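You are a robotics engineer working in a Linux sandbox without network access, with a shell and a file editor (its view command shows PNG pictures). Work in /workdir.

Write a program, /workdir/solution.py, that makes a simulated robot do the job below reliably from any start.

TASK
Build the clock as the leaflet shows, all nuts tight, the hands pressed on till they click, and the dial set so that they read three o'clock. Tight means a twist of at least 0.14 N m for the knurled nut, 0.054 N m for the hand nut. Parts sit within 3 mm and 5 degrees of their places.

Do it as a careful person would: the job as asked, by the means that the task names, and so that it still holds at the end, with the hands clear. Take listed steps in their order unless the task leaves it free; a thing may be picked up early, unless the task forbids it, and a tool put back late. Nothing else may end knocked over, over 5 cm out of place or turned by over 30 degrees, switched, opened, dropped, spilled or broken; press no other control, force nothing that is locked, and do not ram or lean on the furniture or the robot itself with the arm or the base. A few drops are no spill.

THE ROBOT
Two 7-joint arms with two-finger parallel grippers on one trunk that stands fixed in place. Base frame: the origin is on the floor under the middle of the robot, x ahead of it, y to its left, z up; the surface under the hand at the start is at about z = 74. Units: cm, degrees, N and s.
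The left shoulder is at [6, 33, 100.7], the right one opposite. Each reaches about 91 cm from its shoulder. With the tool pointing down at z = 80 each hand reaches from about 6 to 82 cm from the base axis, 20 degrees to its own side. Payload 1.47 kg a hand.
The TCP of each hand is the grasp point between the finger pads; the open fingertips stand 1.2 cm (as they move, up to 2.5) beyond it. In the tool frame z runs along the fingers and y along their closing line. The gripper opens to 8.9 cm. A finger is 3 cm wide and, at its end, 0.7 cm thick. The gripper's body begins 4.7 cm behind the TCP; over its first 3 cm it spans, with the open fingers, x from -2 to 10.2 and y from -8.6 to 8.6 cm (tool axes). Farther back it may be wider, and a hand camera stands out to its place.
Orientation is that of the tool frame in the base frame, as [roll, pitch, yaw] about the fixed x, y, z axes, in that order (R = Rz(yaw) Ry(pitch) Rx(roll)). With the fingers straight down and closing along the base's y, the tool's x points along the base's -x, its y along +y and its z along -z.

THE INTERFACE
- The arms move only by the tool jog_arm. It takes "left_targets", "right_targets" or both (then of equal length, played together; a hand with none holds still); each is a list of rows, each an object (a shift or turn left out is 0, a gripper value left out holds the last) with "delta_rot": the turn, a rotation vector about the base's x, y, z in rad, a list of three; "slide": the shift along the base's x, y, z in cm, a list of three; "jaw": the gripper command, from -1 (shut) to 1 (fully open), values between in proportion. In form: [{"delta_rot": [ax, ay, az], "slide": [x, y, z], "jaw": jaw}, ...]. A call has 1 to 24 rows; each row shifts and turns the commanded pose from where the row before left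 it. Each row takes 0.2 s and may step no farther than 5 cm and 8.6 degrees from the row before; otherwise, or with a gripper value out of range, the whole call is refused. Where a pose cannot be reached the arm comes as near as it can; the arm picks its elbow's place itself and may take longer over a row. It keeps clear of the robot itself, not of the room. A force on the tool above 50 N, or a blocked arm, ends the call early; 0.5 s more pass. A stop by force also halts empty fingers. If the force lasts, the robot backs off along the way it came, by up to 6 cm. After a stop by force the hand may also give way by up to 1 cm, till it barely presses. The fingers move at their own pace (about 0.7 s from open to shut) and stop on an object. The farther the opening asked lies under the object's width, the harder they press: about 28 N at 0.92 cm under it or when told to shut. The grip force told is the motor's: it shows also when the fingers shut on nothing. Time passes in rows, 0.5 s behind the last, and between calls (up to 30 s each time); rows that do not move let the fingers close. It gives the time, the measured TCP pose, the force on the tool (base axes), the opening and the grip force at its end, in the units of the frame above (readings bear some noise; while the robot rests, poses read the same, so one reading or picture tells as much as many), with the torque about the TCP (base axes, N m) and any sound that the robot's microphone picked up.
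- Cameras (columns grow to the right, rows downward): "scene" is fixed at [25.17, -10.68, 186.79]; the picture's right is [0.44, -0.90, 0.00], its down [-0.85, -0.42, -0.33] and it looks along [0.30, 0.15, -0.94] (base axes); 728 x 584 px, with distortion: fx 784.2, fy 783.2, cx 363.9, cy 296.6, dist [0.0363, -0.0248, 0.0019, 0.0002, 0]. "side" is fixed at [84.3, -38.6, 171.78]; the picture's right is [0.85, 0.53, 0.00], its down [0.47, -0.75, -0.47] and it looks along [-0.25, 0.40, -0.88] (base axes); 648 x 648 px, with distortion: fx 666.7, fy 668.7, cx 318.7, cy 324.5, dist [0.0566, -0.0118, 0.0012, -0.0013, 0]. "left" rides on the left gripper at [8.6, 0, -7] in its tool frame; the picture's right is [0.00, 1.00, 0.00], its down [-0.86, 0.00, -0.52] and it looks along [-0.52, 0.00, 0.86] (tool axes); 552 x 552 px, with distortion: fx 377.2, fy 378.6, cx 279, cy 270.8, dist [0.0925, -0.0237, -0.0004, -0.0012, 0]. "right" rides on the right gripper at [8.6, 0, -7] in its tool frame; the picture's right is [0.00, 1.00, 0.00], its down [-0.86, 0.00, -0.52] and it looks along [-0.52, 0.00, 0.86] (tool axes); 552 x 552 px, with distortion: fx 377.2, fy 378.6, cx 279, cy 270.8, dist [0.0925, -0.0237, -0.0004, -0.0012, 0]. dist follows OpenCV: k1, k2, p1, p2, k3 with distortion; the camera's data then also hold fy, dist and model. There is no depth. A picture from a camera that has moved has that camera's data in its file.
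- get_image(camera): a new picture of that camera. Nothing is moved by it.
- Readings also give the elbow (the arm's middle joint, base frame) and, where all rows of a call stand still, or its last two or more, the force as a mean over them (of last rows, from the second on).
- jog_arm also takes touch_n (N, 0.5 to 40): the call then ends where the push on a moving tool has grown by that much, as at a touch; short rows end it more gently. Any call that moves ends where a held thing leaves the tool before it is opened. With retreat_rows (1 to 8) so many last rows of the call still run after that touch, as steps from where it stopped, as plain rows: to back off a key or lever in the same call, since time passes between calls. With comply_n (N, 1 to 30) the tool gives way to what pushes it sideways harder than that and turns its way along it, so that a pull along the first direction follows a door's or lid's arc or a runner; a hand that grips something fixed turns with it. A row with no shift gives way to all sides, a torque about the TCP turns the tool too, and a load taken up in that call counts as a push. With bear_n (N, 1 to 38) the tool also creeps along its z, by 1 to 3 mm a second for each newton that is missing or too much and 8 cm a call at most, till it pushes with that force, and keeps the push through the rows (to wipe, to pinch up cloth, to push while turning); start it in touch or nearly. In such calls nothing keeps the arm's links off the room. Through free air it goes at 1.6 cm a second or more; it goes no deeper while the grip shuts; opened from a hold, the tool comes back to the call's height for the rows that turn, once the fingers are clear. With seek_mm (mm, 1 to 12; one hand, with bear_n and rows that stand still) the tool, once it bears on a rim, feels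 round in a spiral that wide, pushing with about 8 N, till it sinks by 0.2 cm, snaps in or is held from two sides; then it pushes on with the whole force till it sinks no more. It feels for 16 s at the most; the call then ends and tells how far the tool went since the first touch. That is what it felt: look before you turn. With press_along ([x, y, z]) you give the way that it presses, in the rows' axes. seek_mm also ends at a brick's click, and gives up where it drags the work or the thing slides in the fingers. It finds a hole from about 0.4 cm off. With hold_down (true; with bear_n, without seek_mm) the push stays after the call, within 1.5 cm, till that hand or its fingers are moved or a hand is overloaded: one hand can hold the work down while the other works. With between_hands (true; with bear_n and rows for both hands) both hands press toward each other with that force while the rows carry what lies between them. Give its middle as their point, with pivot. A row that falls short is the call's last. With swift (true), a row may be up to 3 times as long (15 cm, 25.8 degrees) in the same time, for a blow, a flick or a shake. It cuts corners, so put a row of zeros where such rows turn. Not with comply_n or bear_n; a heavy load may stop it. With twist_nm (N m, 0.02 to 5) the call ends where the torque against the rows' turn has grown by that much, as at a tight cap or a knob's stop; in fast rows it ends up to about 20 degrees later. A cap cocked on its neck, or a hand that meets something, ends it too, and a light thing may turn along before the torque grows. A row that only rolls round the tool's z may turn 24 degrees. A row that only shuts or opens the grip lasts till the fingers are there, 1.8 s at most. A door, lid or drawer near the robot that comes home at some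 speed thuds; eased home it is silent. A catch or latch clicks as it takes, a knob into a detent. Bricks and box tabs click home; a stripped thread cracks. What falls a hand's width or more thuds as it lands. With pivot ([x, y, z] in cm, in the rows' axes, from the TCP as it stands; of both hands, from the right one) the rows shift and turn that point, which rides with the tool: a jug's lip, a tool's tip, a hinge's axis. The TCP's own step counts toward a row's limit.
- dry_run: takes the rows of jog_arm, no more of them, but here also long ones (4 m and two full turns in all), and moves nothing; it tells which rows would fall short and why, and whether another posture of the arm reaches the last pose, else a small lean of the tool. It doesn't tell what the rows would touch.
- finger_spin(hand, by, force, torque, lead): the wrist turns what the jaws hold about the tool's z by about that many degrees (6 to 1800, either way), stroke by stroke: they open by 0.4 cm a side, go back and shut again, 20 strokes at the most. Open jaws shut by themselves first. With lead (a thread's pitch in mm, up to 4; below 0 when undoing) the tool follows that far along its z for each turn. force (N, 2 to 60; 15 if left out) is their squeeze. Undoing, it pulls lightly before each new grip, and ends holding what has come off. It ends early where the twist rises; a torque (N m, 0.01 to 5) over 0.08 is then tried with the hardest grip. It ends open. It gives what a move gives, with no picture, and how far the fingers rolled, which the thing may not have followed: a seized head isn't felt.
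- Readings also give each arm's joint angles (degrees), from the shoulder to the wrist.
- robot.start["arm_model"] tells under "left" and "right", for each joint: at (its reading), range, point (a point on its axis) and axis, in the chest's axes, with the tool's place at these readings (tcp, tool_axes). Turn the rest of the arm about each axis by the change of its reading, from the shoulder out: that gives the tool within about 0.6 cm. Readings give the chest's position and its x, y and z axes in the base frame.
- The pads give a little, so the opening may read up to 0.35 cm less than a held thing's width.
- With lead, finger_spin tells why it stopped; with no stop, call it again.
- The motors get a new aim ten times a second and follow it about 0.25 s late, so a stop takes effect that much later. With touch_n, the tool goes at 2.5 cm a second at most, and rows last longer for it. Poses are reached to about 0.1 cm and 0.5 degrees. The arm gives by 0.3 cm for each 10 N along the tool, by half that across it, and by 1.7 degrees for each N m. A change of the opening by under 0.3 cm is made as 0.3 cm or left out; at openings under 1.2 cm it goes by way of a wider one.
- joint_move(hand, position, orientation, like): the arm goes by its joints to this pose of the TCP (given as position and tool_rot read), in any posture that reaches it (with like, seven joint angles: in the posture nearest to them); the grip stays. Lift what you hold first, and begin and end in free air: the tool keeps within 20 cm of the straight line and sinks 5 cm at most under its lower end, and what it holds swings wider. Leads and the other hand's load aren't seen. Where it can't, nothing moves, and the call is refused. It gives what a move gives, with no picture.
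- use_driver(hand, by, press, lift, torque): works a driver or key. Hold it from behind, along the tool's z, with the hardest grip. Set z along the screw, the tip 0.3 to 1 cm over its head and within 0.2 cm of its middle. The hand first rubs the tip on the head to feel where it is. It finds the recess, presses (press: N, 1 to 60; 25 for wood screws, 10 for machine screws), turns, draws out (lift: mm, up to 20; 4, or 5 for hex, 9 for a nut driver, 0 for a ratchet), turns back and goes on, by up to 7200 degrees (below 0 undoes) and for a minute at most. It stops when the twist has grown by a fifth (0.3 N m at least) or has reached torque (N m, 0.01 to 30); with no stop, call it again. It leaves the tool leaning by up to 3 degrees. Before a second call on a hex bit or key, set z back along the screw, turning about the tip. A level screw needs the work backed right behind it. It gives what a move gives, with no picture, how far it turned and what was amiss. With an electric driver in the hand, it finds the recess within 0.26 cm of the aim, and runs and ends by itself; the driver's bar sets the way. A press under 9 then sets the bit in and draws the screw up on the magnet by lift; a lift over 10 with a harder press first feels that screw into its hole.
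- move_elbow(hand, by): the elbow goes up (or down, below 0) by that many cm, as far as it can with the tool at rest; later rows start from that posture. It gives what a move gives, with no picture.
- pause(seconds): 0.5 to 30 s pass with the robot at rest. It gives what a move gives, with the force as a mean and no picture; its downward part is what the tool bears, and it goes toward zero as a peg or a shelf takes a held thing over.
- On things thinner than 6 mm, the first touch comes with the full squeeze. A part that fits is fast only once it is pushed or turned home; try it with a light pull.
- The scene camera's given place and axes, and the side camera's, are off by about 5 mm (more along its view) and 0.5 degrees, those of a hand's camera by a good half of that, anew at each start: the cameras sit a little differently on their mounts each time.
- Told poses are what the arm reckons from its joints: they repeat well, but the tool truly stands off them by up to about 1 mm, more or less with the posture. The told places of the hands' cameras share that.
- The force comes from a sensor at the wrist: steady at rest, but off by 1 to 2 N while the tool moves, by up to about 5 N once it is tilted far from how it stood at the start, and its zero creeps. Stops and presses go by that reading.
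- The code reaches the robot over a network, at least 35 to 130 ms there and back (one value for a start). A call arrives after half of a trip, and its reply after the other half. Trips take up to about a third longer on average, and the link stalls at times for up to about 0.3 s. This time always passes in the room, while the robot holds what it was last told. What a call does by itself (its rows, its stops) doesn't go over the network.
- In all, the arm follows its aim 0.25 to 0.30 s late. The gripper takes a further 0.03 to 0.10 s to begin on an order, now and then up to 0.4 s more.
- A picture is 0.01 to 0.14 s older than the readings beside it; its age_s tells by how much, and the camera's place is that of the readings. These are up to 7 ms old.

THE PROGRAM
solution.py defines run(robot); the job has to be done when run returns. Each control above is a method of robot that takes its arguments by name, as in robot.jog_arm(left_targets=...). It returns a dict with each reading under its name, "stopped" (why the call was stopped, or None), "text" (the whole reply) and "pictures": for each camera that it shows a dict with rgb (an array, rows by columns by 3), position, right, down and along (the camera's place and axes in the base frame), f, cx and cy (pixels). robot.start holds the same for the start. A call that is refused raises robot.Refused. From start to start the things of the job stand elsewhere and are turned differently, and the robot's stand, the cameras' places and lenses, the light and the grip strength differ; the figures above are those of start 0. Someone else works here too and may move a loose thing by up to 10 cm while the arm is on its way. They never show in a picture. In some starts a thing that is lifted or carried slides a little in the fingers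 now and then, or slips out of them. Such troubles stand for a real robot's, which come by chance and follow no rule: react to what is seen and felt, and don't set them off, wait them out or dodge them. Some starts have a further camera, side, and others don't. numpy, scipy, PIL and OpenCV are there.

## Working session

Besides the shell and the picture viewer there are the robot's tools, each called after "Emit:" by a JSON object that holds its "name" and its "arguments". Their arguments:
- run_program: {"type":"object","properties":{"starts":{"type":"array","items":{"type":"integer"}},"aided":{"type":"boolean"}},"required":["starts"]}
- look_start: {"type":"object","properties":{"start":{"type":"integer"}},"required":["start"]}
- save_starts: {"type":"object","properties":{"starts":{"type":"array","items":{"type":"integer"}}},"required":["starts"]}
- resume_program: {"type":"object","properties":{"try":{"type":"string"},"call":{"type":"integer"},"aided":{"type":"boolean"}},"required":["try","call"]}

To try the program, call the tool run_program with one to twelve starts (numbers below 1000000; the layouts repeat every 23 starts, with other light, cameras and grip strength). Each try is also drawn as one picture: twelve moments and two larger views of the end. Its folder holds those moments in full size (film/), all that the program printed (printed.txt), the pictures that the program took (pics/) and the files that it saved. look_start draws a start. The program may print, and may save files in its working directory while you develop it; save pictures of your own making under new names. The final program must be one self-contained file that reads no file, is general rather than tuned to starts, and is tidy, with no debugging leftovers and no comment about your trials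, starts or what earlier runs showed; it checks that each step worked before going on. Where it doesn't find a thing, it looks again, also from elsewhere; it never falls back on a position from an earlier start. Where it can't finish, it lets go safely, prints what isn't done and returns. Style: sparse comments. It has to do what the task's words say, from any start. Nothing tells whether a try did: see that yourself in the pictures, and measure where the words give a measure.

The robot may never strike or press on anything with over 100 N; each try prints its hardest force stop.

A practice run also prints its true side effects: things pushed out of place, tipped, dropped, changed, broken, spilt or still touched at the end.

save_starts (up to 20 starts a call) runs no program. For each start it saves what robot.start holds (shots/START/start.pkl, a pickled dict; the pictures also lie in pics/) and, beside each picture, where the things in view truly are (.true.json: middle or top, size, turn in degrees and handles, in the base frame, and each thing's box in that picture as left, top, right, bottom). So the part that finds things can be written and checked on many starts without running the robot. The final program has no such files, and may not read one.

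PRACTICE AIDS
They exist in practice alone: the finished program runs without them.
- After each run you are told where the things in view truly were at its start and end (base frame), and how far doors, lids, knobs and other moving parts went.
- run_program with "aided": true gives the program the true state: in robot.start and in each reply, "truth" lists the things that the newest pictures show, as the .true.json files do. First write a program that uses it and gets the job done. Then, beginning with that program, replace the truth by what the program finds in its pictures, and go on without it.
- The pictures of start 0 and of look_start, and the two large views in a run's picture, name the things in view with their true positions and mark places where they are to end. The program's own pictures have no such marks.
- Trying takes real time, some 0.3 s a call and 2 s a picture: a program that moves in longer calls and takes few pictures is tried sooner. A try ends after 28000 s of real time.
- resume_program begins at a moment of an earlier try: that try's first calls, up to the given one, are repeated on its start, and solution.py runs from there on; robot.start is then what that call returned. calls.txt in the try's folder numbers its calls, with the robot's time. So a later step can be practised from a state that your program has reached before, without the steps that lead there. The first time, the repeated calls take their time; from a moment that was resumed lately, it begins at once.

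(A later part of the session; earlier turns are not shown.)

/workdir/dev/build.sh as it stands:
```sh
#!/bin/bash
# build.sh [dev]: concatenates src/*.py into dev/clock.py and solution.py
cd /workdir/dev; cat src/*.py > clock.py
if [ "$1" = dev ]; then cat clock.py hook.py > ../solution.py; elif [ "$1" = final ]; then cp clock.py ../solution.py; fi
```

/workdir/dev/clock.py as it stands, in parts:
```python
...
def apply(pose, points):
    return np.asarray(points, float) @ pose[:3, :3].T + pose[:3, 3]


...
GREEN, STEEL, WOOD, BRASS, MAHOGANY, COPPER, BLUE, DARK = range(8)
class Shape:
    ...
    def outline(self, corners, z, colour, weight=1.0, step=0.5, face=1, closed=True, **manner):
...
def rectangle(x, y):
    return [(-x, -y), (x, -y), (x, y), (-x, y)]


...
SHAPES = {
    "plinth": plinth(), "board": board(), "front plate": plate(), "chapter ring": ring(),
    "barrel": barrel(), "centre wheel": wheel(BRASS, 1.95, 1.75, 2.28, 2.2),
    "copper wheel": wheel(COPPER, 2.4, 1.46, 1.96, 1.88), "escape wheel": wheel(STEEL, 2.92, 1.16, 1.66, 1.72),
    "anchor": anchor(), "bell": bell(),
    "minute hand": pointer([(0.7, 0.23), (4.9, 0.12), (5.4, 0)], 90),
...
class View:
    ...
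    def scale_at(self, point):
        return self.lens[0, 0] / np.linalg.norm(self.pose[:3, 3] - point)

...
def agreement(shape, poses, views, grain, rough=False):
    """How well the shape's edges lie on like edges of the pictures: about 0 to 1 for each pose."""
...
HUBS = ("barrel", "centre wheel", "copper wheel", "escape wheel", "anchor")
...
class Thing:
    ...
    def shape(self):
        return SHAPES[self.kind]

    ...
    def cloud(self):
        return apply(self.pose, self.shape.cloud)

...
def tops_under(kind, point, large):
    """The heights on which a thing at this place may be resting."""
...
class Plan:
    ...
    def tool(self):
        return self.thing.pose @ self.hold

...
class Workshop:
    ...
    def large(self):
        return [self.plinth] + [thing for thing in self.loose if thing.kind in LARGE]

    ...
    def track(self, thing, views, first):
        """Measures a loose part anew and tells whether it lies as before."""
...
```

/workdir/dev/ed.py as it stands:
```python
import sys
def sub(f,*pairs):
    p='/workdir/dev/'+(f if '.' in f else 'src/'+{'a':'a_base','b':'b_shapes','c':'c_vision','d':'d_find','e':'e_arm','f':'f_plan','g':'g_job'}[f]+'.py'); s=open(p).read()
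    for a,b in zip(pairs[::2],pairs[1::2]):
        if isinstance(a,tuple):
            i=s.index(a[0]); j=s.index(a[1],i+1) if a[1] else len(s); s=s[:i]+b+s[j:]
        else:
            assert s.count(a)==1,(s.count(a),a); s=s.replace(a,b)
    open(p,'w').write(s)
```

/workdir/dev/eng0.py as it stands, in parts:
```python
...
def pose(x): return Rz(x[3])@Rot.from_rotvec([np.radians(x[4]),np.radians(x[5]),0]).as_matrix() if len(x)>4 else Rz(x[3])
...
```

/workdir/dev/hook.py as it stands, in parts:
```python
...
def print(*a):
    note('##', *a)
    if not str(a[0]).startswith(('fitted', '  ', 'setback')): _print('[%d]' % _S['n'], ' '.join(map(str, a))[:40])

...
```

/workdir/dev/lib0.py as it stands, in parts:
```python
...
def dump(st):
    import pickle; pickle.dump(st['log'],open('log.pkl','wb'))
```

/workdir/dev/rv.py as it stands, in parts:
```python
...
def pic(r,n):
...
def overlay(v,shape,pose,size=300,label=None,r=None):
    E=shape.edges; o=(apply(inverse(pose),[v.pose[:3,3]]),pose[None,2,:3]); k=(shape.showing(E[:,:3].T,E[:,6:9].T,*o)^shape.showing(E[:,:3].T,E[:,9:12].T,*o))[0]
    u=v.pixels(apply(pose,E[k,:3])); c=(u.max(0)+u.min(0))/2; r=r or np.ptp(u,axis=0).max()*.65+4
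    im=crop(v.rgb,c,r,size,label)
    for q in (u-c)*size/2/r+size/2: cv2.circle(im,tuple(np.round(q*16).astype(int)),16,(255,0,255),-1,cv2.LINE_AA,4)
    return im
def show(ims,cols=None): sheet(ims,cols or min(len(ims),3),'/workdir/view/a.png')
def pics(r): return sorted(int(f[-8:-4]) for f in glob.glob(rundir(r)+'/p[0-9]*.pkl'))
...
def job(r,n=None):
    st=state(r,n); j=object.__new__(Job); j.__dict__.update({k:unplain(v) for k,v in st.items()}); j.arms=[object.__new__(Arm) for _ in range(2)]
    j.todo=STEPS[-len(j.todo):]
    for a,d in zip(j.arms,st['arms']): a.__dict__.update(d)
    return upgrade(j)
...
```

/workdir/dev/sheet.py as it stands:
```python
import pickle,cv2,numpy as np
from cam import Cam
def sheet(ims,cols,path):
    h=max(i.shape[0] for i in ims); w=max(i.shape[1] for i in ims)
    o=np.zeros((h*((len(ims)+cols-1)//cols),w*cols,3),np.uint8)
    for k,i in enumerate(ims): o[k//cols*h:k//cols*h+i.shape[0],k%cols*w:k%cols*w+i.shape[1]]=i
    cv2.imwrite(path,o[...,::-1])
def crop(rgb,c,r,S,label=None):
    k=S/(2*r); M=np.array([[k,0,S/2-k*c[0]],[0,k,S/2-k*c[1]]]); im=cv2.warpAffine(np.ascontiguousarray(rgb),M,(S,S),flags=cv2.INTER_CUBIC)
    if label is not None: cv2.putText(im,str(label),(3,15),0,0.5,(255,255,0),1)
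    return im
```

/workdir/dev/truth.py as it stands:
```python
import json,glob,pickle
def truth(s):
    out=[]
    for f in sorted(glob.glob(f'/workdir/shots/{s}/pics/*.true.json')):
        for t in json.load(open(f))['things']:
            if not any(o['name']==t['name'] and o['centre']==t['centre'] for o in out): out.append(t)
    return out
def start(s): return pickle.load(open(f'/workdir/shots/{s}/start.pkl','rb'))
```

View /workdir/view/a.png

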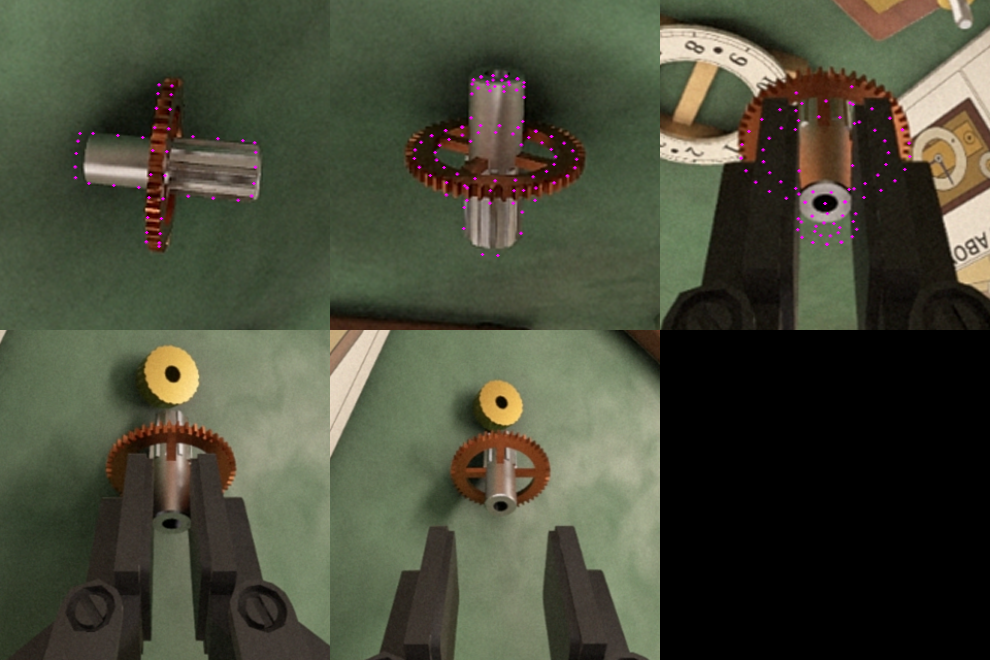

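```bash
cd /workdir/dev; export OMP_NUM_THREADS=1; python3 - <<'E'
from rv import *
ims=[]
r='028_start168'; P=[n for n in pics(r) if 138<=n<=151]; print(P)
J=job(r,137); th=[t for t in J.loose if t.kind=='copper wheel'][0]; sh=th.shape
for n in P:
    v=pic(r,n); print(n,[agreement(sh,th.pose[None],[v],g).round(2) for g in (.2,.1)],v.scale_at(th.middle),v.tool[:3,2],v.pose[:3,3]); ims.append(overlay(v,sh,th.pose,330,r=3*v.scale_at(th.middle)))
show(ims,2)
E
sed -n '/\.139 /,/\.151 /p' ../runs/028_start168/trace.txt | cut -c1-150
```

```text
[142, 144, 149, 151]
142 [array([0.36]), array([0.28])] 23.585199678765633 [ 0.33  0.28 -0.9 ] [ 30.95 -13.89  87.7 ]
144 [array([0.16]), array([0.1])] 23.75837704918777 [ 0.33  0.28 -0.9 ] [ 30.67 -25.68  83.96]
149 [array([0.36]), array([0.28])] 19.63514191458845 [ 0.33  0.23 -0.92] [ 30.33 -13.57  91.24]
151 [array([0.2]), array([0.14])] 19.72547295543926 [ 0.32  0.23 -0.92] [ 29.02 -25.45  87.87]
   .139 247s joint l0  p[ 36.23 -14.17  97.08] F[0.4 0.3 0. ] w8.88 J[65, 23, 2, 88, -26, 79, -65]  
   .140 250s jog_a l10  p[ 38.98 -18.49  81.  ] F[-0.1  0.4 -0.1] w8.88 J[64, 43, 2, 82, -29, 65, -59]  
   .141 254s jog_a l17  p[ 38.99 -18.56  81.03] F[ 0.3 -0.1  0. ] w8.88 J[55, 44, 15, 82, -38, 68, -145]  
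   .142 pic left
   .143 258s jog_a l17  p[ 38.99 -18.51  81.03] F[ 0.1 -0.3  0. ] w8.88 J[64, 43, 2, 83, -29, 65, -59]  
   .144 pic left
track(1.5s): False s0.30 copper wheel at [ 42.59 -15.66  76.68] y14 t113 | err [ 0.02 -0.08  0.14] y0.0 true tilt 125 foot 72.4
plan_pick(0.4s): cost 23.6 left direct False w3.8+1.5 pitch 90 lean 23
   .145 263s jog_a l10  p[ 36.18 -14.17  97.06] F[ 0.4 -0.3 -0.4] w8.88 J[64, 23, 5, 88, -27, 79, -64]  
   .146 264s joint l0  p[ 35.19 -14.82  97.1 ] F[ 0.2 -0.9  0.3] w8.88 J[65, 21, 3, 91, -25, 75, -69]  
   .147 266s jog_a l8  p[ 37.91 -19.03  84.52] F[ 0.4  0.1 -0.4] w8.88 J[64, 38, 2, 85, -27, 65, -65]  
   .148 270s jog_a l17  p[ 37.82 -19.02  84.5 ] F[ 0.   0.1 -0.1] w8.88 J[54, 39, 16, 85, -36, 68, -150]  
   .149 pic left
   .150 274s jog_a l17  p[ 37.85 -19.12  84.49] F[ 0.6 -0.2 -0.3] w8.88 J[65, 38, 1, 85, -26, 64, -66]  
   .151 pic left
```

View /workdir/view/a.png

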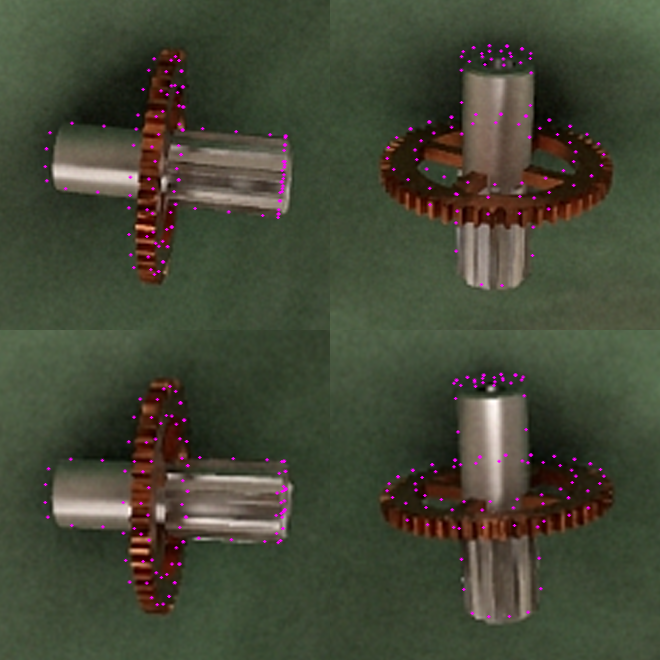

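```bash
cd /workdir/dev; export OMP_NUM_THREADS=1; python3 - <<'E'
from ed import sub
sub('b','''    shape.outline(rectangle(9.965, 6.069), 2.45, BRASS, 4.0, 0.6)
''','''    shape.outline(rectangle(9.965, 6.069), 2.45, BRASS, 4.0, 0.6)
    shape.outline(rectangle(11.93, 7.44), 1.9, MAHOGANY, 4.0, 0.6, shading=0.2)
''')
sub('g','''            remedy, enough = remedies.pop(0), 0.35
''','''            remedy, enough = remedies.pop(0), 0.26 if step.lead else 0.35
''')
E
./build.sh dev; cat > w11.py <<'E'
# close looks at wheels: cases
from rv import *
import re
C=[]; rng=np.random.default_rng(0)
for d in sorted(glob.glob('/workdir/runs/02[1-9]_*'))+sorted(glob.glob('/workdir/runs/03*_*')):
    r=os.path.basename(d)
    if not glob.glob(d+'/state*.pkl'): continue
    P=[]; fresh=False
    for l in open(d+'/trace.txt'):
        if l.startswith('plan_pick'): P=[]; fresh=True
        if m:=re.match(r'   \.(\d+) pic',l): P.append(int(m[1]))
        if l.startswith('survey'): fresh=False
        if fresh and (l.startswith('track(') or 'not where it was seen' in l):
            fresh=False; J=job(r,P[0]); kind=J.todo[0].kind
            if kind not in HUBS[:4]: continue
            V=[pic(r,n) for n in P[:2]]; t=[t for t in V[-1].T if t['kind']==kind]; sh=SHAPES[kind]; c=(sh.cloud.min(0)+sh.cloud.max(0))/2
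            th=[x for x in J.loose if x.kind==kind]
            if not t or not th or np.linalg.norm(apply(th[0].pose,c)-t[0]['centre'])>1.2 or th[0].astray: continue
            if t[0]['tilt']<25 and rng.random()>.2: continue
            for v in V: v.rep=v.T=None
            C.append(dict(r=r,n=P[0],kind=kind,V=V,pose=th[0].pose,t=t[0],tops=tops_under(kind,th[0].middle,J.large()),c=c))
pickle.dump(C,open('/tmp/wh.pkl','wb')); print(len(C),[(c['kind'][:3],c['t']['tilt']) for c in C if c['t']['tilt']>25])
E
python3 w11.py
```

```text
87 [('cen', 46), ('bar', 83), ('cop', 59), ('esc', 66), ('bar', 39), ('cen', 46), ('cop', 35), ('esc', 66), ('esc', 67), ('esc', 67), ('cop', 59), ('cop', 125), ('cop', 125), ('cen', 125), ('cen', 125), ('cop', 59), ('cop', 59), ('esc', 67), ('cop', 59), ('esc', 66), ('cen', 46), ('cop', 59), ('esc', 67), ('cop', 59), ('cop', 59), ('esc', 67), ('esc', 97), ('esc', 97), ('cen', 124), ('cop', 125), ('esc', 67), ('esc', 67), ('cen', 46), ('esc', 67), ('esc', 132), ('cop', 125), ('cop', 125), ('cop', 125), ('cop', 125), ('cop', 125), ('cop', 125), ('cop', 125), ('cop', 125), ('cop', 125), ('cop', 64), ('cop', 59), ('cop', 59), ('cop', 125)]
```

```bash
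cd /workdir; ls; ls dev dev/src; cat dev/cfg.json; cat dev/build.sh; wc -l dev/src/*.py
```

```text
dev
pics
runs
shots
solution.py
start0
view
dev:
__pycache__
bell.pkl
build.sh
c1.py
c2.py
c3.py
cal.pkl
cal0.pkl
cal1.pkl
cal20r.pkl
cam.py
cfg.json
clock.py
clocks.pkl
clocks.py
col.pkl
collect.py
data.py
e1.py
e10.py
e11.py
e12.py
e13.py
e14.py
e2.py
e3.py
e4.py
e5.py
e6.py
e7.py
e8.py
e9.py
ed.py
eng0.py
exp1.py
g.sh
hook.py
index.pkl
kin.py
layruns.json
leaf.py
lib0.py
lv.py
m1.py
m2.py
m3.py
m4.py
o1.txt
o2.txt
old
q.py
q2.py
refit0.pkl
refit1.pkl
reports.py
rv.py
sb.py
sheet.py
slides.pkl
src
stock
surveys.py
t1.py
t10.py
t11.py
t12.py
t13.py
t14.py
t15.py
t16.py
t17.py
t18.py
t19.py
t2.py
t20.py
t21.py
t22.py
t3.py
t4.py
t5.py
t6.py
t7.py
t8.py
t9.py
tk.sh
topp.pkl
tr.sh
tracks.py
truth.py
ts.py
u1.py
u10.py
u2.py
u3.py
u4.py
u5.py
u6.py
u7.py
u8.py
u9.py
v1.py
v10.py
v11.py
v12.py
v13.py
v14.py
v15.py
v16.py
v17.py
v18.py
v19.py
v2.py
v20.py
v3.py
v4.py
v5.py
v6.py
v7.py
v8.py
v9.py
vt.py
w1.py
w10.py
w11.py
w2.py
w3.py
w4.py
w5.py
w6.py
w7.py
w8.py
w9.py
x1.py
x2.py

dev/src:
a_base.py
b_shapes.py
c_vision.py
d_find.py
e_arm.py
f_plan.py
g_job.py
{"nospin": true}
#!/bin/bash
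# build.sh [dev]: concatenates src/*.py into dev/clock.py and solution.py
cd /workdir/dev; cat src/*.py > clock.py
if [ "$1" = dev ]; then cat clock.py hook.py > ../solution.py; elif [ "$1" = final ]; then cp clock.py ../solution.py; fi
    85 dev/src/a_base.py
   341 dev/src/b_shapes.py
   246 dev/src/c_vision.py
   443 dev/src/d_find.py
   227 dev/src/e_arm.py
   218 dev/src/f_plan.py
   702 dev/src/g_job.py
  2262 total
```

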